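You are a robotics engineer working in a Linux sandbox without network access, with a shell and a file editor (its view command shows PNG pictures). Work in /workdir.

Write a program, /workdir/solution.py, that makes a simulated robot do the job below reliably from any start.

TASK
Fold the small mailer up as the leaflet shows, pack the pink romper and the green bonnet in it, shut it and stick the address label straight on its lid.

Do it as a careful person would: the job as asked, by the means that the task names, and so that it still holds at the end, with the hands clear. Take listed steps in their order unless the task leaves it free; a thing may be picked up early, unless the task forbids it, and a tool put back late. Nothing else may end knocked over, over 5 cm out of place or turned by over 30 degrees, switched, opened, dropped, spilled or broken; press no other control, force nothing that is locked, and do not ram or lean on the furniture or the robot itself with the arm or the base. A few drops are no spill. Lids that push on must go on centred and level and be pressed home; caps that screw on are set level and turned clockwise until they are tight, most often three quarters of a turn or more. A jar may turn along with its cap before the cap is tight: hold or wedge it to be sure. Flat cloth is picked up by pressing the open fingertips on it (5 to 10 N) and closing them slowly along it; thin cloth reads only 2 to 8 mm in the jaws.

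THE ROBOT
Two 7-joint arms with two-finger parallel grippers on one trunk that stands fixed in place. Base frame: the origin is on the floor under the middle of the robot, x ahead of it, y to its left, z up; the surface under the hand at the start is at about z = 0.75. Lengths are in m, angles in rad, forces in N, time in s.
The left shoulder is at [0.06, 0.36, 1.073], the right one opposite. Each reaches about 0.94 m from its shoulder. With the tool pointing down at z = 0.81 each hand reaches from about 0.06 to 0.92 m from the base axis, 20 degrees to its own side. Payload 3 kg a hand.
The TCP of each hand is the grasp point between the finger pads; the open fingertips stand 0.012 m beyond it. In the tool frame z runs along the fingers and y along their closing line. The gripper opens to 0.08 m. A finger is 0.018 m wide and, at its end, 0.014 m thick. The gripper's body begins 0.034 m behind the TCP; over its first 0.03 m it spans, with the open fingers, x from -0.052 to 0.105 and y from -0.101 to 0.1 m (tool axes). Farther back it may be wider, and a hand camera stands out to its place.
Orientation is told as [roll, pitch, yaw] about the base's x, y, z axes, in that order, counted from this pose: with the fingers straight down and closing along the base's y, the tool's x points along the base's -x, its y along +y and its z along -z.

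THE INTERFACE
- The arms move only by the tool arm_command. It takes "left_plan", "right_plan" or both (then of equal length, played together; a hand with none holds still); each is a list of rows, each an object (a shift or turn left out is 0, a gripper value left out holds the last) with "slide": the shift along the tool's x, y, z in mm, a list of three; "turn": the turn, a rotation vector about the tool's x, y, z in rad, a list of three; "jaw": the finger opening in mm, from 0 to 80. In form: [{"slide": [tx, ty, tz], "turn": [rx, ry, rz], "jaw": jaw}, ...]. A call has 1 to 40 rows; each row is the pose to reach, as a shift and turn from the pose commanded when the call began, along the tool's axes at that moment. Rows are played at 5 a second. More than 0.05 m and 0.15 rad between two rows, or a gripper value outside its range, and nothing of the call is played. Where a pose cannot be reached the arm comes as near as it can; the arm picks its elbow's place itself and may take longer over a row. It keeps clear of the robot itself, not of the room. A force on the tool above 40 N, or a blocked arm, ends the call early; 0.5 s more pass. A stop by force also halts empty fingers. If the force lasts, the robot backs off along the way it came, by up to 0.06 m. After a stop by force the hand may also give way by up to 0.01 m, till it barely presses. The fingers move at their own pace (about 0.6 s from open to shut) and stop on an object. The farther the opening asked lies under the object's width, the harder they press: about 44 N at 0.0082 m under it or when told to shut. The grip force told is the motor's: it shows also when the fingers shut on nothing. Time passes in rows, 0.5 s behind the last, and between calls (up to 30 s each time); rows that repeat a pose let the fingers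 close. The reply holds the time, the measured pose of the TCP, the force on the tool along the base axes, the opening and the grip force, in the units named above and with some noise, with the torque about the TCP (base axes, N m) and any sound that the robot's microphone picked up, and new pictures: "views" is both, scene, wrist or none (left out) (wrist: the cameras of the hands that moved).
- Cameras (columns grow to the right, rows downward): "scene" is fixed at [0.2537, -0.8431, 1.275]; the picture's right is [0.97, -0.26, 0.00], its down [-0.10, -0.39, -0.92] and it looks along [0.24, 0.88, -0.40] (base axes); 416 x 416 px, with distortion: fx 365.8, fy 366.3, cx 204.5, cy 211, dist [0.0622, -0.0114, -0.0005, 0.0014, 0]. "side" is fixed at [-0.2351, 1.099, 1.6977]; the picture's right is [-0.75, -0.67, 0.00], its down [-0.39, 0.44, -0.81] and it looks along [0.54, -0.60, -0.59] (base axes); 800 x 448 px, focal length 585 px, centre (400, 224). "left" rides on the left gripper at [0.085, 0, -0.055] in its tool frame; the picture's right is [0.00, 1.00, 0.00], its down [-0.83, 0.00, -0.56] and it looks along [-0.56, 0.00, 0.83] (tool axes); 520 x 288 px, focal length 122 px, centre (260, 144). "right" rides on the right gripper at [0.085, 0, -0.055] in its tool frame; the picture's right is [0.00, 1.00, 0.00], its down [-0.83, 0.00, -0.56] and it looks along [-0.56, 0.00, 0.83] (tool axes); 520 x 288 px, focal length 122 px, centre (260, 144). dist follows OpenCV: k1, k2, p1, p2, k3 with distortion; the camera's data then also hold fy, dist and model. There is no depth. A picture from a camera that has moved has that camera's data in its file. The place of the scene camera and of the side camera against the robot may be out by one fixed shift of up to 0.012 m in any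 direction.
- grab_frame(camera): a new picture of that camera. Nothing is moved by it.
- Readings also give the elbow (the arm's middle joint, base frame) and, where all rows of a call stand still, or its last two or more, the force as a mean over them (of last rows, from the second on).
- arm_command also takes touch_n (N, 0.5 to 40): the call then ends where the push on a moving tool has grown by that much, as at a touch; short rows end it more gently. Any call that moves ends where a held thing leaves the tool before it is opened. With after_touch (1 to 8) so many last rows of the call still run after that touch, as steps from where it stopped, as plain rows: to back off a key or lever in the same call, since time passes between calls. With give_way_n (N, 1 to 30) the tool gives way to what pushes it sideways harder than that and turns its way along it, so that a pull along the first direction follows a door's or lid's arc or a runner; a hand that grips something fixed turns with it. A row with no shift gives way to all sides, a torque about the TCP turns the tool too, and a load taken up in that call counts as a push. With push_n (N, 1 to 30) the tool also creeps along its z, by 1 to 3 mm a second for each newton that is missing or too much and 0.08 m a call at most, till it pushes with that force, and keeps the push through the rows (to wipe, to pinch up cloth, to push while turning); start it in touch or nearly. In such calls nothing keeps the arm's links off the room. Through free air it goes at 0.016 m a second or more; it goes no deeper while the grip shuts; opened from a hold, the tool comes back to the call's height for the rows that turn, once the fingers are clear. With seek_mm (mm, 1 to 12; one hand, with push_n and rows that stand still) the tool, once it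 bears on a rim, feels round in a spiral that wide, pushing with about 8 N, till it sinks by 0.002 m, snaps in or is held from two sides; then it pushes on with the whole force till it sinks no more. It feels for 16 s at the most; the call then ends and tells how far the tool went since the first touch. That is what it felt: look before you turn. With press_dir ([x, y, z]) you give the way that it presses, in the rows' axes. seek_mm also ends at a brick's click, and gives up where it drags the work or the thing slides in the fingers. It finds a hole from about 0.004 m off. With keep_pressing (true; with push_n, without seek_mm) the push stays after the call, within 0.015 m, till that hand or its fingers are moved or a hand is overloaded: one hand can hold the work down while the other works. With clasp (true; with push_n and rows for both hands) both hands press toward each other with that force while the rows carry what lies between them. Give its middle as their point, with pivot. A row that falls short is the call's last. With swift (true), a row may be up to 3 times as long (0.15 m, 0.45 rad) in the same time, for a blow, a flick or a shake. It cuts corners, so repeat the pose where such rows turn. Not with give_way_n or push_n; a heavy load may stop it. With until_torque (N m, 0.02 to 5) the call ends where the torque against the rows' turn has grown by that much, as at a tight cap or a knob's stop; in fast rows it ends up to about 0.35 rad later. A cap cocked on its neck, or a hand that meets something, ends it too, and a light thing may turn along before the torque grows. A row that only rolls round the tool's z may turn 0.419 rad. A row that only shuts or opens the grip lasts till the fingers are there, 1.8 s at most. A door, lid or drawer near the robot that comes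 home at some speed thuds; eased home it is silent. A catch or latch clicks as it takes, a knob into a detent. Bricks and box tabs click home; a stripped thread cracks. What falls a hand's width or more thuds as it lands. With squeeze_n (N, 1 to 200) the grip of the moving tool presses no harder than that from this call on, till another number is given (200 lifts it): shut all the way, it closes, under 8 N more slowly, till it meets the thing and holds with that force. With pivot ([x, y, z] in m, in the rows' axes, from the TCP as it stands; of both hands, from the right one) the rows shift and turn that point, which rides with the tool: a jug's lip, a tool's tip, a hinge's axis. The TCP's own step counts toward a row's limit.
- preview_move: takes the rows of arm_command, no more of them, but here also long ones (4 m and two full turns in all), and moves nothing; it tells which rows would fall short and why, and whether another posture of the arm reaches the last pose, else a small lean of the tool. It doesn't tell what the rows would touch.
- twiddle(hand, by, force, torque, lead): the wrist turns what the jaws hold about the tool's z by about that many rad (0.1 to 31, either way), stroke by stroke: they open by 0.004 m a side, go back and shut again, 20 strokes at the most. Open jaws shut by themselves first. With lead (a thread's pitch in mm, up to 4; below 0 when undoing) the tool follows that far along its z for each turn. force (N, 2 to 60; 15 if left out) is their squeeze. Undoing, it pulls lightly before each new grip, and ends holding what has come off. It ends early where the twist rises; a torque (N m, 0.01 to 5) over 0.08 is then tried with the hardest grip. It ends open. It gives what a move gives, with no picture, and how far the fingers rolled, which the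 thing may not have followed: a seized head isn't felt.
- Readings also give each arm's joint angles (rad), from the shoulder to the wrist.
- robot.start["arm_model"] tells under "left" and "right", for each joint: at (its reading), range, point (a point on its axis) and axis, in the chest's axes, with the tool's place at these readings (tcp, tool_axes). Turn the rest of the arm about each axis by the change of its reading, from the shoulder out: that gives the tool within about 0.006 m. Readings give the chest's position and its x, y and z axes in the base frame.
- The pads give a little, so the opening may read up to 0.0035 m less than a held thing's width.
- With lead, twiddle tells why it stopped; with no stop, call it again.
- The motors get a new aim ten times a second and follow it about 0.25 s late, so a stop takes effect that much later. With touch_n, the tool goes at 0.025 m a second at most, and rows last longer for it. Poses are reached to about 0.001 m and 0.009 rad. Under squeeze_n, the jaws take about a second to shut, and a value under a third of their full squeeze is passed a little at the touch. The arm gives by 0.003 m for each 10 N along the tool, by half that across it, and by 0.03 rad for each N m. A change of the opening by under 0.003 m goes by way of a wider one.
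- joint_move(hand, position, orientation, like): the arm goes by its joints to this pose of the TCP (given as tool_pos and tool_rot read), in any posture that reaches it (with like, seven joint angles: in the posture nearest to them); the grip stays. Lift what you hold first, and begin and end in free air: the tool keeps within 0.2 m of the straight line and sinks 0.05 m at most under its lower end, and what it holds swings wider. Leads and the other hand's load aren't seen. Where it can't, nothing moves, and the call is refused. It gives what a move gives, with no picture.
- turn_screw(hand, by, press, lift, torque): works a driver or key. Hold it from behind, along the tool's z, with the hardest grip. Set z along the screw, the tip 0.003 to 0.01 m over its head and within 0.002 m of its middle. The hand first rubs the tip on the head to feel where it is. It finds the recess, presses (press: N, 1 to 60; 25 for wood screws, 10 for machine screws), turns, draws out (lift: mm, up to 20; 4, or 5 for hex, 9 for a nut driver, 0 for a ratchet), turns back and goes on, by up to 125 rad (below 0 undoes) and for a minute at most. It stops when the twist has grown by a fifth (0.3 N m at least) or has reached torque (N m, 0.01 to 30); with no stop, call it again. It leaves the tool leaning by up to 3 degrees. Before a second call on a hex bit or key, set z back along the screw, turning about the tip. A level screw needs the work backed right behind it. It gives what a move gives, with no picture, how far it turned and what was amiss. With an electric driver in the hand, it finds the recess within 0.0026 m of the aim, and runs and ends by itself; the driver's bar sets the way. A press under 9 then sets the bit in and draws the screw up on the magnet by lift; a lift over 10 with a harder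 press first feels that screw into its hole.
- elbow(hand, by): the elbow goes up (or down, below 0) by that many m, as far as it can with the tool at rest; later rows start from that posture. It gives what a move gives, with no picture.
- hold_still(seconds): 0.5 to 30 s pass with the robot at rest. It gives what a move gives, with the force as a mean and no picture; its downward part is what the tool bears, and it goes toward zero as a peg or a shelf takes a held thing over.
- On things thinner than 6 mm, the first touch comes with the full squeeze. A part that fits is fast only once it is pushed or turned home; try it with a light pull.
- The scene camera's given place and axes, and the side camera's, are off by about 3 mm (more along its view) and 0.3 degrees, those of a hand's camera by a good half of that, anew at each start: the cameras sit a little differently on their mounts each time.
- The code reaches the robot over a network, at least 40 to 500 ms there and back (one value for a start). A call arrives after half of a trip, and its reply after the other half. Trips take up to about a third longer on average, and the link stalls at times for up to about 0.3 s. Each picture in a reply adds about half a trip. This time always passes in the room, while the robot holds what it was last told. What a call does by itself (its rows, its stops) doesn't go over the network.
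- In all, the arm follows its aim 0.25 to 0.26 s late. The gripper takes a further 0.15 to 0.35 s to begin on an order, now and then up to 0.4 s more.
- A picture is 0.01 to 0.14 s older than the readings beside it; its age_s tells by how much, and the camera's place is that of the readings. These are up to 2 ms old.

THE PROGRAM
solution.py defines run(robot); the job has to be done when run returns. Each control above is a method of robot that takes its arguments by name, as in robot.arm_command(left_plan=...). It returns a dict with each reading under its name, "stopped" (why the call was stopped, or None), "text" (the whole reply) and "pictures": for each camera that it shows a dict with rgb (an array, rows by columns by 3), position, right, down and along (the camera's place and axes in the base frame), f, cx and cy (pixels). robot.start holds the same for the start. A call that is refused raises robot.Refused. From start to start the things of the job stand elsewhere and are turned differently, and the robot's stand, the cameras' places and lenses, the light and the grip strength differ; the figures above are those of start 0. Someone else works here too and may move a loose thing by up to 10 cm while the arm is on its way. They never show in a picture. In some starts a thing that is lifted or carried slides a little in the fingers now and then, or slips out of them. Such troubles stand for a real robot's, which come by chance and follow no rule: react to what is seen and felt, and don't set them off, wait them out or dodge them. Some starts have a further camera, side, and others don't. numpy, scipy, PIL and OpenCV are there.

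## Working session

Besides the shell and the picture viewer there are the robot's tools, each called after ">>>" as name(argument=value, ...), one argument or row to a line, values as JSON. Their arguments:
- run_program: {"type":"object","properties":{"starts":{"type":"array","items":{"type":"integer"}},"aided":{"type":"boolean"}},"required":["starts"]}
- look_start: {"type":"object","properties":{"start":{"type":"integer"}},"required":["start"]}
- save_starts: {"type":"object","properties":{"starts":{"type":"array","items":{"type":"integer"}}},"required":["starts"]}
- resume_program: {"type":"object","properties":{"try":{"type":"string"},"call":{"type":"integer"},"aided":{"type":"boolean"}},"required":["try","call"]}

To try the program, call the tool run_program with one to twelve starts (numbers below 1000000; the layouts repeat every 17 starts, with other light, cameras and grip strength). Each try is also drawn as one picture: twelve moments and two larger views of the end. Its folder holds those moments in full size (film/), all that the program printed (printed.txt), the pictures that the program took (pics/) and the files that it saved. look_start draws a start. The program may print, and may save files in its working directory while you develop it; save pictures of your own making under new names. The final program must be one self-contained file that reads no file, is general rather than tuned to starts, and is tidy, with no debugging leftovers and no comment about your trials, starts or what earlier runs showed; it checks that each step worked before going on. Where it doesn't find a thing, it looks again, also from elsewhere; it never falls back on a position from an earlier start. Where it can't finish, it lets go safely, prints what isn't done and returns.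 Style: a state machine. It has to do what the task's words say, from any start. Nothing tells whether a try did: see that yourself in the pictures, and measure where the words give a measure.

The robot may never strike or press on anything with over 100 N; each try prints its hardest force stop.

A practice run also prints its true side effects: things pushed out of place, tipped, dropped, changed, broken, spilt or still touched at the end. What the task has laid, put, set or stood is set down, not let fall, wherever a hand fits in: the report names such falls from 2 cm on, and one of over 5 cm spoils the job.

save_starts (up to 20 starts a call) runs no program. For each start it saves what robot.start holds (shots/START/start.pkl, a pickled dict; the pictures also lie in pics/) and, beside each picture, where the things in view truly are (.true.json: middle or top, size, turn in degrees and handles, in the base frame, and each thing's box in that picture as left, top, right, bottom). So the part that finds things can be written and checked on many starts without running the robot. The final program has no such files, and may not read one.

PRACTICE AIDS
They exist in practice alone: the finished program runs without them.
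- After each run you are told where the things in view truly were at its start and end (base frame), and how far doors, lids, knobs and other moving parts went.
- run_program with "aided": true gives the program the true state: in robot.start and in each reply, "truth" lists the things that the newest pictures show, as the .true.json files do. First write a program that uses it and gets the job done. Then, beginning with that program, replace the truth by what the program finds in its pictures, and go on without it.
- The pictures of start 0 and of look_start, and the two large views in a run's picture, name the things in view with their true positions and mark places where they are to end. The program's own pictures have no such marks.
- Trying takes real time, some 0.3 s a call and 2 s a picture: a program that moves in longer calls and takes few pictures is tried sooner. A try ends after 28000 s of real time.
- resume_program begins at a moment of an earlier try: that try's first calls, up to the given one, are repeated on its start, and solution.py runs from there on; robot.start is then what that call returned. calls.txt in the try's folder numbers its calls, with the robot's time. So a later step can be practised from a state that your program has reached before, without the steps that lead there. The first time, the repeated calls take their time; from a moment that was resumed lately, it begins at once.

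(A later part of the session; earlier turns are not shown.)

```bash
cd /workdir && cat dev/steps.py
```

```text
def pull(g, d=55):
    two=lambda x,z: {s:[at(g,s,(x,205,z),aim(s),0)] for s in (1,-1)}
    mv2(g,two(62,120)); mv2(g,two(62,6),'low'); mv2(g,two(62,0),step=0.002)
    mv2(g,two(53-d,0),'pulled',step=0.004)
    mv2(g,{s:[rel(g,s,(4,0,2)),rel(g,s,(4,0,110),80)] for s in (1,-1)})
    refit(g,g.look('',('left','right')))

def front(g, s=1):
    refit(g,g.look('',('left','right')))
    Rq=aim(s,lean=22)
    pin=lambda x,z,l: at(g,-s,(x,45,z),aim(-s,lean=l),80,(-9,0,12))
    def push(x0,a,d,dx=0,dz=0,r=None):
        r=r or x0+113.5
        return at(g,s,(x0-r*cd(a)-1.25*sd(a)+dx,105,1.25+r*sd(a)-1.25*cd(a)+dz),Rq,80,(-9,0,12-d))
    def touch():
        mv(g,s,[push(-48.5,0,14,6)],must=False,step=0.001,touch_n=2); g.say('touch')
        return g.where(HAND[s],(-9,0,-2))[0]+113.5
    mv2(g,{s:[push(48.5,0,14,-30,80),push(48.5,0,14,-10,20),push(48.5,0,14,-6)],-s:[pin(100,60,-25),pin(100,6,-25)]})
    mv(g,-s,[pin(100,0,-25),pin(100,-2,-25)],step=0.002); mv(g,-s,[rel(g,-s,(-3,0,0))]); press(g,-s,24)
    dx=touch(); print('dx',dx)
    mv(g,s,[push(48.5,a,d,dx+1.5) for a,d in ((2,12),(5,11),(10,10),(15,10),(20,10),(25,10))]+STILL*2,'b25',step=0.008); g.look('',(HAND[s],))
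    mv(g,s,[push(48.5,a,10,dx+1) for a in (32,40,48,56,64,72)]+STILL*2,'b72',step=0.015); g.look('',(HAND[s],))
    mv(g,s,[push(48.5,a,10,dx) for a in (60,48,36)]+[push(48.5,28,10,dx-20)],step=0.025)
    unpin(g,-s); g.look('rest',(HAND[s],'side'))
    arc=lambda a: pin(48.5-34.5*cd(a)+2.5*sd(a),1.25+34.5*sd(a)+1.25*cd(a),-30)
    mv2(g,{-s:[pin(80,70,-30),pin(35,60,-30),arc(50)],s:[push(48.5,0,14,-25,50),push(48.5,0,14,-12,10)]})
    mv(g,-s,[arc(30),arc(15),arc(5)],step=0.006)
    mv(g,-s,[pin(14,0,-30),pin(14,-2,-30)],step=0.002); mv(g,-s,[rel(g,-s,(-3,0,0))]); press(g,-s,24)
    refit(g,g.look('flat',(HAND[s],'side')))
    mv(g,s,[push(-48.5,0,14,-6)]); dx=touch(); print('dx',dx)
    mv(g,s,[push(-48.5,a,d,dx+e) for a,d,e in ((5,13,1.5),(12,11,1.5),(25,9,1.5),(45,8,0.5),(60,8,0))],step=0.004)
    face=lambda a,r=56: push(-48.5,a,0,dx,0,r)
    mv(g,s,[face(a) for a in (75,90,103,115,128,140)]+STILL*2,'a140',step=0.008); g.look('',(HAND[s],)); front2(g,s,dx)
def front2(g, s=1, dx=0):
    Rq=aim(s,lean=22)
    face=lambda a,d=0,r=56: at(g,s,(-48.5-r*cd(a)-1.25*sd(a)+dx,105,1.25+r*sd(a)-1.25*cd(a)),Rq,80,(-9,0,12))
    hold(g,22)
    mv(g,s,[face(115),face(95),face(70),face(70,r=110)],step=0.02)
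    flap=lambda z: at(g,s,(0,200,z),aim(s,-90,0,15),66,(9,0,12))
    mv(g,s,[rel(g,s,(10,40,40)),at(g,s,(-10,200,130),aim(s,-45,0,15),66),flap(60),flap(8)]); mv(g,s,[flap(-1)],step=0.002); press(g,s)
    unpin(g,-s); mv(g,-s,[rel(g,-s,(-10,0,50)),rel(g,-s,(-10,0,150))]); refit(g,g.look('free',(HAND[-s],'side')))

def flap_pin(g, s):
    flap=lambda z: at(g,s,(-10,175,z),aim(s,0,0,0),60)
    mv(g,s,[flap(130),flap(8)]); mv(g,s,[flap(-1)],step=0.002); press(g,s)

def back(g, s=-1):
    def push(a,d,r=217.5):
        return at(g,s,(48.5+r*cd(a)+1.25*sd(a),50,1.25+r*sd(a)-1.25*cd(a)),aim(s),0,(9,0,12-d))
    mv(g,s,[at(g,s,(150,50,230),aim(s),0),at(g,s,(265,50,180),aim(s),0),push(24,20,232)])
    mv(g,s,[push(a,20) for a in (28,36,44,52,60,68,76,84)]+[push(a,0,196) for a in (92,100,108,116,124,132,138)],step=0.025)
    mv(g,s,[push(144,0,196)]+STILL*2,'d144',step=0.008); g.look('',(HAND[s],'side')); hold(g,25)
    mv(g,s,[push(a,0,196) for a in (130,115,100,85,70,62)]+[push(62,0,270)],step=0.04); refit(g,g.look('rest',(HAND[s],'side')))

def ear_point(w, th, r, e, s, gap=0):
    """outer face of an ear; w=+1 back wall, -1 front wall"""
    n=s*sd(e)-(1.25+gap)*cd(e); y=100+s*cd(e)+(1.25+gap)*sd(e)
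    return (w*(48.5+r*cd(th)-n*sd(th)), y, 1.25+r*sd(th)+n*cd(th))
def front_ear_path(s, th=72):
    R=aim(s,0,8)
    far=lambda e,d,q=35,gap=0: (ear_point(-1,th+d,29,e,q,gap),R,0,(-9,-15,12))
    near=lambda e,d,q=30: (ear_point(-1,th+d,29,e,q),R,0,(9,-15,12))
    return [far(0,0,35,14),far(0,0,35,3),far(5,0),far(15,0),far(35,0),far(55,0),far(75,0,36),far(90,0,42),near(105,0,26),near(120,0,26),near(130,0,26)]
def shift(p,d): return ((p[0][0]+d[0],p[0][1]+d[1],p[0][2]+d[2]),)+p[1:]
def hold(g,t): g.last=g.robot.hold_still(seconds=t)
def touching(s, point, normal, R, jaw=0, finger=0):
    """fingertip corner that leads against a face (mirrored frame)"""
    ys=(-15,15) if finger==0 else (finger*(jaw/2+1.3),finger*(jaw/2+15))
    C=np.array([(x,y,12.) for x in (-9,9) for y in ys]); M=np.array([1,s,1.]); n=np.array(normal,float)
    d=((C*M)@R.T*M)@n; w=np.exp(-(d-d.min())/2.5); w/=w.sum()
    return (np.array(point)+n*(w@d-d.min()),R,jaw,tuple(w@C))
def ear_touch(s,w,th,r,e,q,R,jaw=0,finger=0,gap=0):
    p=np.array(ear_point(w,th,r,e,q,gap)); n=np.array(ear_point(w,th,r,e,q,gap+1))-p
    return touching(s,p,n,R,jaw,finger)
def ears(g, s=-1, thb=80, thf=78, give=1.0, t=18):
    A=lambda P: [at(g,s,*p) for p in P]; cams=(HAND[s],'scene')
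    P=front_ear_path(s,thf)
    mv(g,s,A([shift(P[0],(-10,60,200)),shift(P[0],(-10,0,70)),P[0]]))
    mv(g,s,A(P[1:])+STILL*2,'f135',step=0.008); g.look('',cams[:1]); hold(g,t)
    mv(g,s,A([shift(P[-1],(10,25,0)),shift(P[-1],(10,50,20)),shift(P[-1],(10,70,100))]),step=0.025)
    R=aim(s,83,21,55); p=lambda e,d,q=36,gap=0: ear_touch(s,1,thb+d*give,36,e,q,R,gap=gap)
    P=[p(0,0,58,14),p(0,0,36,14),p(0,0,36,4),p(4,10),p(12,17),p(30,15),p(50,12),p(70,6),p(88,0)]
    mv(g,s,A([shift(P[0],(-30,20,110)),shift(P[0],(0,10,30)),P[0],P[1]]),'b0'); joints(g); g.look('',cams[:1])
    mv(g,s,A(P[2:5])+STILL*2,'b12',step=0.008); g.look('',cams)
    mv(g,s,A(P[5:])+STILL*2,'b88',step=0.008); g.look('',cams); hold(g,6)
    mv(g,s,A([shift(P[-1],(5,25,8)),shift(P[-1],(5,55,30)),shift(P[-1],(-20,80,100))]),step=0.025); g.look('rest',cams[:1])
    R=aim(s,10,22,0); p=lambda e,d,q=36,gap=0: ear_touch(s,1,thb+d*give,33,e,q,R,80,-1,gap)
    P=[p(45,0,56,10),p(45,0,38,8),p(55,2),p(70,4),p(90,0),p(105,-3),p(120,-5,34),p(130,-7,32),p(138,-8,32)]
    mv(g,s,A([shift(P[0],(-30,15,90)),shift(P[0],(-8,8,25)),P[0],P[1]]),'c0'); joints(g); g.look('',cams[:1])
    mv(g,s,A(P[2:])+STILL*2,'c135',step=0.008); g.look('',cams); hold(g,t)
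    mv(g,s,A([shift(P[-1],(-3,22,0)),shift(P[-1],(-8,45,12)),shift(P[-1],(-35,70,100))]),step=0.025); g.look('rest',cams)

def home(g, s, p=None, R=None):
    h=HAND[s]; R=aim(s) if R is None else R; p=np.array(p or (0.52,0.22*s,1.02))
    g.last=g.robot.joint_move(hand=h,position=p.round(4).tolist(),orientation=Rot.from_matrix(R@DOWN).as_euler('xyz').round(4).tolist(),like=[0.15,0.05,0.15,2.25,0,0.85,0.3])
    g.sync(h); print('home',h,g.last['t'],g.last[h+'_joint angles'])
def joints(g): print('   ',g.last['left_joint angles'],g.last['right_joint angles'])
def wall_grip(g, s, th, r=38, y=70, tilt=10, jaw=None, d=(0,0,0)):
    R=rot('y',th-90)@aim(s,-90,0,tilt)
    return at(g,s,(-48.5-r*cd(th)+d[0],y+(r-38)*math.tan(math.radians(tilt))+d[1],1.25+r*sd(th)+d[2]),R,jaw)
def grip(g, s, th=78, y=70):
    mv(g,s,[at(g,s,(-80,y+20,170),aim(s,-90),36),wall_grip(g,s,th,75,y,d=(-5,0,0))]); mv(g,s,[wall_grip(g,s,th,38,y,d=(-4,0,0))]+STILL,step=0.015)
    mv(g,s,[(None,None,0)]); mv(g,s,[wall_grip(g,s,th,38,y)]+STILL,'gripped')
def seat(g, s, th=78, y=70):
    mv(g,s,[wall_grip(g,s,th,38,y,d=(0,0,-4))]+STILL*2,'pressed',step=0.002)
def release(g, s, th=78, y=70):
    mv(g,s,[wall_grip(g,s,th,38,y),(None,None,30)]); mv(g,s,[wall_grip(g,s,th,80,y),wall_grip(g,s,th,150,y)],step=0.03)
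def g1(g):
    unpin(g,1); mv(g,1,[rel(g,1,(0,20,150))]); home(g,1); home(g,-1); refit(g,g.look('',('left','scene')))
    grip(g,1); g.frame((0.555,-0.04),0); mv(g,1,[rel(g,1,(0,0,2)),wall_grip(g,1,78,d=(0,0,2))],step=0.02); seat(g,1); joints(g)
    refit(g,g.look('',('left','scene')))
    ears(g,-1,80,78); g.say('end'); joints(g)

def rolled(g, a, pose, deg, y):
    """pose turned about the line Y=y on the table, so that the side away from hand a rises"""
    Q=g.B@rot('x',-a*deg)@g.B.T; c=g.P(0,a*y,0)
    return (c+Q@(pose[0]-c),Q@pose[1],pose[2])
def flap(g, s=-1, th=78, pivot=238, roll=13.5):
    y0=(pivot+241)*cd(roll)-pivot-20
    a=-s; cams=(HAND[s],'scene')
    def under(al,yaw,tilt,r=112,X=0):
        gap=1.25+9*abs(sd(yaw))*sd(min(90,al+tilt))+15*abs(cd(yaw))*sd(min(90,al+tilt))
        return at(g,s,(X,103.3+r*cd(al)+gap*sd(al),1.25+r*sd(al)-gap*cd(al)),aim(s,yaw,0,tilt),0)
    tip=lambda y,z: at(g,s,(0,y,z),aim(s,90,0,38),0,(9,0,12))
    held=wall_grip(g,a,th)
    mv2(g,{a:[held]+[rolled(g,a,held,roll*k/4,pivot) for k in (1,2,3,4)],s:[tip(245,170)]},step=0.02)
    mv(g,s,[tip(245,80)]); mv(g,s,[tip(y0,80)]+STILL,'in',step=0.012); g.look('',cams)
    mv2(g,{a:[rolled(g,a,held,roll*k/6,pivot) for k in (5,4,3,2,1,0)]+[wall_grip(g,a,th,d=(0,0,-4))]+STILL*2,
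           s:[tip(min(y,y0),80) for y in (207,205,202,197,191,184,182)]},'down',step=0.012); g.look('',cams)
    flap2(g,s)
def flap2(g,s):
    cams=(HAND[s],'scene')
    def under(al,yaw,tilt,r=112,X=0):
        gap=1.25+9*abs(sd(yaw))*sd(min(90,al+tilt))+15*abs(cd(yaw))*sd(min(90,al+tilt))
        return at(g,s,(X,103.3+r*cd(al)+gap*sd(al),1.25+r*sd(al)-gap*cd(al)),aim(s,yaw,0,tilt),0)
    mv(g,s,[under(*v) for v in ((56,90,30,112,-20),(58,60,24,114,-24),(60,30,16,116,-24),(62,0,10,118,-20),(72,0,0,118,-14),(80,0,0,120,-14),(90,0,0,120,-14))]+STILL*2,'f90',step=0.012); g.look('',cams)
def square(g, a):
    mv(g,a,[wall_grip(g,a,t,d=(0,0,-4)) for t in (84,87,90)]+STILL*2,'sq',step=0.004)
def tuck_grip(g, a, th, r=197, y=60, jaw=None, dz=0):
    R=rot('y',90-th)@aim(a,-90,0,10)
    return at(g,a,(48.5+r*cd(th),y,1.25+r*sd(th)+dz),R,jaw)
def roller(g,s): return lambda yi,z,jaw: at(g,s,(-12,yi+jaw/2,z),aim(s),jaw)
def roll1(g, s=-1):
    P=roller(g,s)
    mv(g,s,[P(135,121,20),P(135,121,44),P(135,121,70)]+STILL*2+[P(121,120,70)],step=0.008)
    mv(g,s,[P(100,118,70),P(77,107,70)]+STILL*2,'i45',step=0.01); g.look('',(HAND[s],'scene'))
def detour(g, a=1):
    cams=(HAND[a],HAND[-a],'scene')
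    release(g,a,90); g.look('released',cams)
    mv(g,a,[at(g,a,(-30,90,250),aim(a,-90,0,10),80),tuck_grip(g,a,76,250),tuck_grip(g,a,76)]+STILL)
    mv(g,a,[(None,None,0)],'tuck'); g.look('',cams)
    mv(g,a,[tuck_grip(g,a,t,dz=-1) for t in (80,84,88,92)]+STILL*2,'t92',step=0.01); g.look('',cams)
def roll2(g, s=-1):
    cams=(HAND[s],); P=roller(g,s)
    mv(g,s,[P(60,92,70),P(52,70,70)]+STILL*2,'i90',step=0.01); g.look('',cams)
    mv(g,s,[P(52,55,70),P(52,55,60)]+STILL*2+[P(54,40,60),P(54,40,54)]+STILL*2+[P(60,27,47)]+STILL*2,'i135',step=0.008); g.look('',cams)
    mv(g,s,[P(78,27,28)]+STILL*2,'j28',step=0.004)
    mv(g,s,[P(100,27,0)]+STILL*5,'shut',step=0.004); g.look('',cams)
    mv(g,s,STILL*3,squeeze_n=8)
    mv(g,s,[P(100,15,0)]+STILL*3,'z15',step=0.002); g.look('',cams)
    mv(g,s,[P(100,19,0),P(85,19,30)]+STILL*2,'open',must=False); g.look('',cams)
    mv(g,s,[rel(g,s,(0,0,60)),rel(g,s,(-20,60,130))],step=0.02,squeeze_n=200); g.look('rest',cams+('scene',))
def untuck(g,a):
    mv(g,a,[(None,None,60)]); mv(g,a,[rel(g,a,(0,0,45)),rel(g,a,(-60,80,45))]); home(g,a); home(g,-a); refit(g,g.look('free',('left','right','scene')))
def side2(g,s=1):
    a=-s; grip(g,a,83); mv(g,a,[wall_grip(g,a,83)]); seat(g,a,83); refit(g,g.look('',(HAND[a],'scene')))
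    ears(g,s,84,83,give=0.4); flap(g,s,83,104,20.5); square(g,a); roll1(g,s); roll2(g,s); release(g,a,90)
```

```bash
cd /workdir && cat dev/steps2.py dev/lab0.py dev/e22.py dev/model.py
```

```text
def thing(g, n, cams=('left',)):
    T=g.look('',cams); t=T.get(n)
    if t is None: print('   not seen',n); return None
    if 'corners' in t: print('   ',n,[np.round(g.B.T@(np.array(c)-g.o)*1000).astype(int).tolist() for c in t['corners']+[t['centre']]],t['top_z'])
    else: print('   ',n,np.round(g.B.T@(np.array(t['centre'])-g.o)*1000).tolist(),t['size'],t['yaw'],t['tilt'])
    return t
def pack(g, n, z):
    s=1; t=thing(g,n)
    def over(t,h):
        yaw=(t['yaw']-90+125)%180-125; R=rot('z',yaw)@DOWN
        return (np.array(t['centre'][:2]+[0.75+h/1000])-R@[0,-0.048,0.012],R,78)
    mv(g,s,[over(t,130),over(t,40)]+STILL); t=thing(g,n)
    mv(g,s,[over(t,40),over(t,20)]+STILL); mv(g,s,[over(t,4)],'touch',must=False,step=0.004,touch_n=3)
    mv(g,s,STILL*3+[(None,None,j) for j in (62,46,30,15,0)]+STILL,'shut',push_n=10,must=False)
    mv(g,s,[rel(g,s,(0,0,40))]+STILL,'lift',step=0.015)
    mv(g,s,[rel(g,s,(0,0,130))]); thing(g,n)
    R=aim(s,-6,13)
    mv(g,s,[at(g,s,(-25,170,175),R),at(g,s,(-10,25,175),R)]+STILL,'over'); thing(g,n,('left','scene'))
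    mv(g,s,[at(g,s,(-8,25,z+55),R),at(g,s,(-8,40,z+22),R),at(g,s,(-8,48,z),R)]+STILL*2,'in',step=0.02,must=False); thing(g,n,('left','side'))
    mv(g,s,[(None,None,44)]); mv(g,s,[at(g,s,(-12,45,110),R),at(g,s,(-30,60,180),R)],step=0.025); thing(g,n)
def lid_point(ph, u, n=0): return np.array([48.5-u*sd(ph)+n*cd(ph),0,66.25+u*cd(ph)+n*sd(ph)])
def wing_touch(s, ph, om, w, u, R, gap=0):
    f=lambda k: lid_point(ph,u,-w*sd(om)+k*cd(om))+[0,91.5+w*cd(om)+k*sd(om),0]
    p=f(1.25+gap); return touching(s,p,f(2.25+gap)-p,R)
def tuck_face(ph, ta, v, gap=0):
    a=ph+ta; n=np.array([cd(a),0,sd(a)])
    return lid_point(ph,93.5)+v*np.array([-sd(a),0,cd(a)])+(1.25+gap)*n, n
def tuck_touch(s, ph, ta, v, y, R, gap=0):
    p,n=tuck_face(ph,ta,v,gap); return touching(s,p+[0,y,0],n,R)
def grip2(g, s, y, tilt, th=88, r=48):
    W=lambda r,d=(0,0,0),jaw=None: wall_grip(g,s,th,r,y,tilt,jaw,d)
    mv(g,s,[W(150,(-25,0,0),26),W(80,(-6,0,0))]); mv(g,s,[W(r,(-4,0,0))]+STILL,step=0.015)
    mv(g,s,[(None,None,0)]); mv(g,s,[W(r),W(r,(0,0,-3))]+STILL,'gripped',step=0.004)
def release2(g, s, y, tilt, th=88, r=48):
    W=lambda r,d=(0,0,0),jaw=None: wall_grip(g,s,th,r,y,tilt,jaw,d)
    mv(g,s,[W(r),(None,None,22)]); mv(g,s,[W(85,(-3,0,0)),W(150,(-30,0,0)),W(190,(-50,50,0))],step=0.03)
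def tuck_crease(g, s, ph=0):
    R=aim(s); p=lambda ta,gap=0,v=46,ph=0: at(g,s,*tuck_touch(s,ph,ta,v,22,R,gap))
    mv(g,s,[at(g,s,(-20,90,270),R,0),at(g,s,(85,30,270),R,0),p(0,22)]+STILL)
    mv(g,s,[p(t) for t in (0,15,30,45,60,75,90,100)]+STILL*2,'t100',step=0.008); g.look('',(HAND[s],'scene'))
    mv(g,s,[p(t) for t in (112,124,134,142)]+STILL*2,'t142',step=0.008); g.look('',(HAND[s],'scene'))
    mv(g,s,[p(t) for t in (120,100,80,62)]+[p(62,25),rel(g,s,(20,60,90))],step=0.025); g.look('rest',('scene',))
def wing(g, s, ph=0, t=20):
    R=aim(s,83,21,55); p=lambda om,gap=0,w=42: wing_touch(s,ph,om,w,46,R,gap); A=lambda P: [at(g,s,*q) for q in P]
    mv(g,s,A([shift(p(0,24),(0,75,70)),shift(p(0,24),(0,40,20)),p(0,24)])+STILL,'w0')
    mv(g,s,A([p(o) for o in (0,15,30,45,60,75,90,105)]+[p(120,0,39),p(132,0,36),p(142,0,34)])+STILL*2,'w142',step=0.008); g.look('',(HAND[s],'scene'))
    for o in (152,162): mv(g,s,A([p(o,0,32)])+STILL*3,'w%d'%o,step=0.004); g.look('',(HAND[s],'scene'))
    hold(g,t); g.say('held')
    mv(g,s,A([p(140,0,34),p(120),p(95),p(70),p(70,25),shift(p(70,25),(-10,50,50))]),step=0.025); g.look('rest',(HAND[s],'scene'))
def edge_pin(g, s):
    R=aim(s,0,5); p=lambda x,z: at(g,s,(x,52,z),R,40)
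    mv(g,s,[p(-110,170),p(-90,85),p(-49,76)]+STILL); mv(g,s,[p(-49,66)],step=0.003); press(g,s,14)
def edge_free(g, s):
    unpin(g,s); mv(g,s,[rel(g,s,(-50,0,10)),rel(g,s,(-60,40,110))])
def straddle(s, ph, ta, v, a, y=30):
    """front finger on the tuck v from the ridge, rear finger on the lid a from it"""
    f,_=tuck_face(ph,ta,v); r=lid_point(ph,93.5-a,1.25); d=r-f
    return ((f+r)/2+[0,y,0],aim(s,-90,math.degrees(math.atan2(d[2],d[0]))),float(np.linalg.norm(d))-2.6)
def solve_a(ph, ta, v, J):
    return -v*cd(ta)+math.sqrt(max(0,(J+1)**2-(v*sd(ta))**2))
def shut_path(s, J=32, y=0):
    rear=lambda ph,a,lean,j=J,n=0: (lid_point(ph,93.5-a,1.25+n)+[0,y,0],aim(s,-90,lean),j,(0,j/2+1.3,12))
    L=[rear(0,-50,-20,n=12),rear(0,-14,-20,n=14),rear(0,4,-20,n=14),rear(0,9,-20,n=6)]
    W=[rear(6,12,-20),rear(10,18,-20),rear(13,25,-19),rear(15,33,-17)]
    C=[rear(ph,33,ph-33) for ph in (22,30,38,46,52,58)]+[rear(63,33,24)]
    O=[rear(63+1.2*k,33,24-3*k,J+4*k) for k in range(1,9)]
    Q=[rear(ph,a,0,J+32,n) for ph,a,n in ((78,31,0),(84,29,0),(90,27,0),(90,27,-3))]
    return L,W,C,O,Q
def shut(g, s=1):
    A=lambda P: [at(g,s,*q) for q in P]; L,W,C,O,Q=shut_path(s); cams=(HAND[s],)
    mv(g,s,A([shift(L[0],(-40,30,40)),L[0],L[1]])+STILL*2,'s0')
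    mv(g,s,A(L[2:])+STILL,'land',step=0.006); g.look('',cams)
    mv(g,s,A(W[:2])+STILL,'w10',step=0.004); g.look('',cams)
    mv(g,s,A(W[2:])+STILL,'w15',step=0.004); g.look('',cams)
    mv(g,s,A(C[:3])+STILL,'c38',step=0.005); g.look('',cams)
    mv(g,s,A(C[3:])+STILL,'c63',step=0.005); g.look('',cams); joints(g)
    mv(g,s,A(O)+STILL*2,'open',must=False); g.look('',cams)
    mv(g,s,A(Q)+STILL*2,'p90',step=0.005); g.look('',cams)
    mv(g,s,[rel(g,s,(0,0,12))]+STILL*3,step=0.003); g.look('eased',cams)
    mv(g,s,A(Q[-2:])+STILL*2,'p90',step=0.005); hold(g,20)
    mv(g,s,[rel(g,s,(0,0,30)),rel(g,s,(0,20,110))],step=0.02); g.look('rest',cams+('side',))
def jm(g,h,pose,like=None):
    kw={} if like is None else {'like':like}
    g.last=g.robot.joint_move(hand=h,position=pose[0].round(4).tolist(),orientation=Rot.from_matrix(pose[1]@DOWN).as_euler('xyz').round(4).tolist(),**kw); g.sync(h)
def lab(g,tag,cams=('right','scene')):
    T={}
    for c in cams: T.update({t['name']:t for t in g.robot.grab_frame(camera=c)['truth']})
    t=T.get('address label')
    print('  LAB',tag,t and (np.round(g.B.T@(np.array(t['centre'])-g.o)*1000).tolist(),{k:v for k,v in t.items() if k not in('name','centre','box')}))
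def run(robot):
    g=Dev(robot); T={}
    for c in ('scene','right'): T.update({t['name']:t for t in robot.grab_frame(camera=c)['truth']})
    t=T['address label']; g.frame(t['centre'],t['yaw']+90); s=-1; h='right'
    J,z={-111:(55,71),-94:(49,71),-90:(52,67)}[round(t['yaw'])]
    R=aim(s); P=lambda x,z,jaw=None: g.tip((x,0,z),R,jaw)
    try:
        home(g,s,(0.56,-0.35,1.02)); mv(g,s,[P(-30,110,70),P(-30,z)]+STILL*2,'at',step=0.02)
        mv(g,s,[P(-30,z,j) for j in (66,62,58,J)]+STILL*4,'closed',must=False); lab(g,'closed')
        mv(g,s,[P(-30,z+25)]+STILL*2,'up25',step=0.004,must=False); lab(g,'up25')
        mv(g,s,[P(-30,130)]+STILL*5,'up',step=0.006,must=False); lab(g,'up')
        m=T['small mailer']; g.frame(m['centre'],m['yaw']+90)
        mv(g,s,[g.tip((-30,-50,130),R),P(-30,40)]+STILL*3,'over',step=0.02,must=False); lab(g,'over')
        mv(g,s,[P(-30,3.5)]+STILL*3,'down',step=0.004,must=False); lab(g,'down')
        mv(g,s,[(None,None,74)]+STILL*4,'open',must=False); lab(g,'open')
        mv(g,s,[P(-30,40)]+STILL*3,'back',step=0.005,must=False); lab(g,'back')
    except Halt: print('halted')

# The blank, in mm. Box frame: origin on the table under the floor's middle, x towards the lid, y left, z up.
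CARD = 2.5
HALF_X, HALF_Y, WALL = 48.5, 103.3, 65.0

def _rect(x0, x1, y0, y1):
    return [(x0, y0), (x1, y0), (x1, y1), (x0, y1)]

def _panels():
    """name: (parent, point on the hinge, outward direction, outline), all as the blank lies flat."""
    panels = {
        'floor': (None, (0, 0), (1, 0), _rect(-48.5, 48.5, -103.3, 103.3)),
        'front': ('floor', (-48.5, 0), (-1, 0), [(-48.5, -100), (-48.5, 100), (-113.5, 100), (-113.5, 10.5), (-106, 7.5),
                                                 (-103, 0), (-106, -7.5), (-113.5, -10.5), (-113.5, -100)]),
        'back': ('floor', (48.5, 0), (1, 0), _rect(48.5, 113.5, -100, 100)),
        'lid': ('back', (113.5, 0), (1, 0), _rect(113.5, 207, -91.5, 91.5)),
        'tuck': ('lid', (207, 0), (1, 0), [(207, -87), (246, -87), (256, -84.3), (263.3, -77), (266, -67), (266, 67),
                                           (263.3, 77), (256, 84.3), (246, 87), (207, 87)]),
    }
    ear = [(51.5, 100), (111, 100), (111, 119), (95.5, 144), (54.5, 144), (51.5, 140)]
    wing = [(115, 91.5), (200, 91.5), (181, 147.5), (156, 147.5), (141, 135.5), (128, 121), (119.5, 106.5)]
    for side, s in (('left', 1), ('right', -1)):
        for name, parent, y, outline in (
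                ('front ear', 'front', 100, [(-a, b) for a, b in ear]), ('back ear', 'back', 100, ear),
                ('wing', 'lid', 91.5, wing), ('outer', 'floor', 103.3, _rect(-49.5, 49.5, 103.3, 168.3)),
                ('top', side + ' outer', 168.3, _rect(-45.5, 45.5, 168.3, 175.3)),
                ('inner', side + ' top', 175.3, [(-45.5, 175.3), (45.5, 175.3), (42.5, 238.5), (-42.5, 238.5)])):
            panels[side + ' ' + name] = (parent, (0, s * y), (0, s), [(a, s * b) for a, b in outline])
    return panels

PANELS = _panels()

def panel_frames(angles):
    """name: (R, t), which carry a point of the flat blank to its folded place in the box frame."""
    frames = {}
    for name, (parent, hinge, out, _) in PANELS.items():
        if parent is None:
            frames[name] = (np.eye(3), np.zeros(3))
            continue
        turn = rot((out[1], -out[0], 0), angles.get(name, 0.0))
        pivot = np.array([hinge[0], hinge[1], CARD / 2])
        R, t = frames[parent]
        frames[name] = (R @ turn, R @ (pivot - turn @ pivot) + t)
    return frames
```

```bash
cd /workdir; cat vis.py mont.py; cat ik.py; ls runs | tail -5; ls runs/054* ; ls shots shots/0 shots/0/pics
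```

```text
import json, cv2, numpy as np
def load(f):
    c=json.load(open(f[:-4]+'.json')); c={k:(np.array(v,float) if isinstance(v,list) else v) for k,v in c.items()}
    c['rgb']=cv2.imread(f)[:,:,::-1].copy(); return c
def project(c,P):
    d=np.asarray(P,float)-c['position']; z=d@c['along']; x=(d@c['right'])/z; y=(d@c['down'])/z
    if 'dist' in c and c['dist'] is not None:
        k1,k2,p1,p2,k3=c['dist']; r2=x*x+y*y; s=1+k1*r2+k2*r2*r2+k3*r2**3
        x,y=x*s+2*p1*x*y+p2*(r2+2*x*x), y*s+p1*(r2+2*y*y)+2*p2*x*y
    u=np.stack([c['cx']+c['f']*x,c['cy']+c.get('fy',c['f'])*y],-1); u[z<=0]=-1e4
    return u
def plane(c,o,ex,ey,w,h,res):
    a,b=np.meshgrid((np.arange(w)-w/2)*res,(np.arange(h)-h/2)*res)
    P=np.asarray(o)+a[...,None]*np.asarray(ex)+b[...,None]*np.asarray(ey)
    u=(project(c,P)-0.5).astype(np.float32)
    return cv2.remap(c['rgb'][:,:,::-1],u[...,0],u[...,1],cv2.INTER_CUBIC)
import sys, cv2, numpy as np
def mont(files, out, cols=2, scale=1.0, labels=True):
    ims=[cv2.imread(f) if isinstance(f,str) else f for f in files]
    ims=[cv2.resize(i,None,fx=scale,fy=scale,interpolation=cv2.INTER_CUBIC if scale>1 else cv2.INTER_AREA) for i in ims]
    h=max(i.shape[0] for i in ims); w=max(i.shape[1] for i in ims)
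    rows=(len(ims)+cols-1)//cols
    M=np.zeros((rows*h,cols*w,3),np.uint8)
    for k,i in enumerate(ims):
        r,c=divmod(k,cols); M[r*h:r*h+i.shape[0],c*w:c*w+i.shape[1]]=i
        if labels and isinstance(files[k],str):
            cv2.putText(M,'/'.join(files[k].split('/')[-3:]),(c*w+4,r*h+14),0,0.45,(0,0,255),1)
    cv2.imwrite(out,M)
if __name__=='__main__':
    mont(sys.argv[4:],sys.argv[1],int(sys.argv[2]),float(sys.argv[3]))
import pickle, json
exec(open('/workdir/clear.py').read())
class Arm:
    def __init__(s,start,h):
        m=start['arm_model'][h]; s.h=h
        J=m['joints'] if 'joints' in m else m
        s.at=np.array(J['at'] if isinstance(J,dict) else [j['at'] for j in J]); g=lambda k: np.array(J[k] if isinstance(J,dict) else [j[k] for j in J],float)
        s.rng=g('range'); s.pt=g('point'); s.ax=g('axis'); s.tcp=np.array(m['tcp']); s.R0=np.array(m['tool_axes']).T
        s.c=np.array(start['chest position']); s.C=np.array(start['chest axes']).T
        s.q0=np.array(start[h+'_joint angles'])
    def fk(s,q):
        R=np.eye(3); t=np.zeros(3); P=[];A=[]
        for i in range(7):
            P.append(R@s.pt[i]+t); A.append(R@s.ax[i])
            a=s.ax[i]; th=q[i]-s.at[i]; K=np.array([[0,-a[2],a[1]],[a[2],0,-a[0]],[-a[1],a[0],0]]); r=np.eye(3)+math.sin(th)*K+(1-math.cos(th))*K@K
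            t=R@(s.pt[i]-r@s.pt[i])+t; R=R@r
        return s.C@(R@s.tcp+t)+s.c, s.C@R@s.R0, np.array(P)@s.C.T+s.c, np.array(A)@s.C.T
    def solve(s,p,R,q,it=60,centre=0.0):
        q=q.copy(); mid=s.rng.mean(1); half=(s.rng[:,1]-s.rng[:,0])/2
        for k in range(it):
            x,Rx,P,A=s.fk(q); e=np.r_[p-x,0.3*Rot.from_matrix(R@Rx.T).as_rotvec()]
            if np.linalg.norm(e)<2e-4 and k>3: break
            J=np.vstack([np.cross(A,x-P).T,0.3*A.T]); u=(q-mid)/half
            W=np.ones(7)
            for _ in range(2):
                Jw=J*W; Ji=Jw.T@np.linalg.inv(Jw@Jw.T+1e-4*np.eye(6)); dq=W*(Ji@e)+W*((np.eye(7)-Ji@Jw)@(-centre*u**5*(k<it//2)))
                W=np.where(((q+dq>s.rng[:,1]-0.03)&(dq>0))|((q+dq<s.rng[:,0]+0.03)&(dq<0)),0.02,W)
            q=np.clip(q+dq*min(1,0.3/max(1e-9,np.abs(dq).max())),s.rng[:,0]+0.02,s.rng[:,1]-0.02)
        return q,np.linalg.norm(e)*1000
    def reach(s,p,R,q=None):
        q=s.q0 if q is None else q
        x,Rx,_,_=s.fk(q); rv=Rot.from_matrix(R@Rx.T).as_rotvec()
        for k in np.linspace(0.15,1,7): q,e=s.solve(x+(p-x)*k,Rot.from_rotvec(rv*k).as_matrix()@Rx,q,15,0.2)
        return s.solve(p,R,q,40,0.2)
    def margin(s,q): return np.minimum(q-s.rng[:,0],s.rng[:,1]-q)
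def start(n): return pickle.load(open('/workdir/shots/%d/start.pkl'%n,'rb'))
def truths(n):
    T={}
    for c in ('scene','side','left','right'):
        try: T.update({t['name']:t for t in json.load(open('/workdir/shots/%d/pics/000_%s.true.json'%(n,c)))['things']})
        except FileNotFoundError: pass
    return T
_S=start(9); ARM={1:Arm(_S,'left'),-1:Arm(_S,'right')}
LAY=[(0.285,0.1),(0.34,-0.1),(0.435,-0.05),(0.49,-0.1),(0.54,-0.05)]
def feas(tag,s,xyz,R,off=(0,0,12)):
    out=[]
    for x,y in LAY:
        p=np.array([x,y,0.75])+np.array([xyz[0],s*xyz[1],xyz[2]])/1000-R@np.array([off[0],s*off[1],off[2]])/1000
        q,e=ARM[s].reach(p,R); m=ARM[s].margin(q)
        out.append('X%.0f(q%d)'%(e,m.argmin()+1) if e>1 else 'ok%.2f(q%d)'%(m.min(),m.argmin()+1))
    print(tag,HAND[s][0],' '.join(out))
def swivel(a,q):
    _,_,P,_=a.fk(q); S,E,W=P[0],P[3],P[4]; u=(W-S)/np.linalg.norm(W-S); up=np.array([0,0,1.])-u*u[2]; up/=np.linalg.norm(up); out=np.cross(up,u)*(1 if a.h=='left' else -1)
    return math.degrees(math.atan2((E-S)@out,(E-S)@up))
def solve_sw(a,p,R,sw,q=None):
    q=np.array([-1.0,0.6,1.5,2.3,-0.6,1.0,0.3]) if q is None else q.copy()
    for k in range(60):
        x,Rx,P,A=a.fk(q); s0=swivel(a,q); e=np.r_[p-x,0.3*Rot.from_matrix(R@Rx.T).as_rotvec(),0.2*math.radians(sw-s0)]
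        if np.linalg.norm(e)<1e-4: break
        J=np.vstack([np.cross(A,x-P).T,0.3*A.T,[0.2*math.radians(swivel(a,q+1e-4*d)-s0)/1e-4 for d in np.eye(7)]])
        dq=J.T@np.linalg.solve(J@J.T+1e-5*np.eye(7),e); q=np.clip(q+dq*min(1,0.25/np.abs(dq).max()),a.rng[:,0]+.02,a.rng[:,1]-.02)
    return q,np.linalg.norm(e)*1000
056_start16
056_start5
057_start1
057_start15
057_start5
calls.txt
film
film.png
log.txt
pics
printed.txt
solution.py
shots:
0
1
10
11
12
13
14
15
16
2
3
4
5
6
7
8
9

shots/0:
pics
start.pkl

shots/0/pics:
000_left.json
000_left.png
000_left.true.json
000_right.json
000_right.png
000_right.true.json
000_scene.json
000_scene.png
000_scene.true.json
000_side.json
000_side.png
000_side.true.json
```

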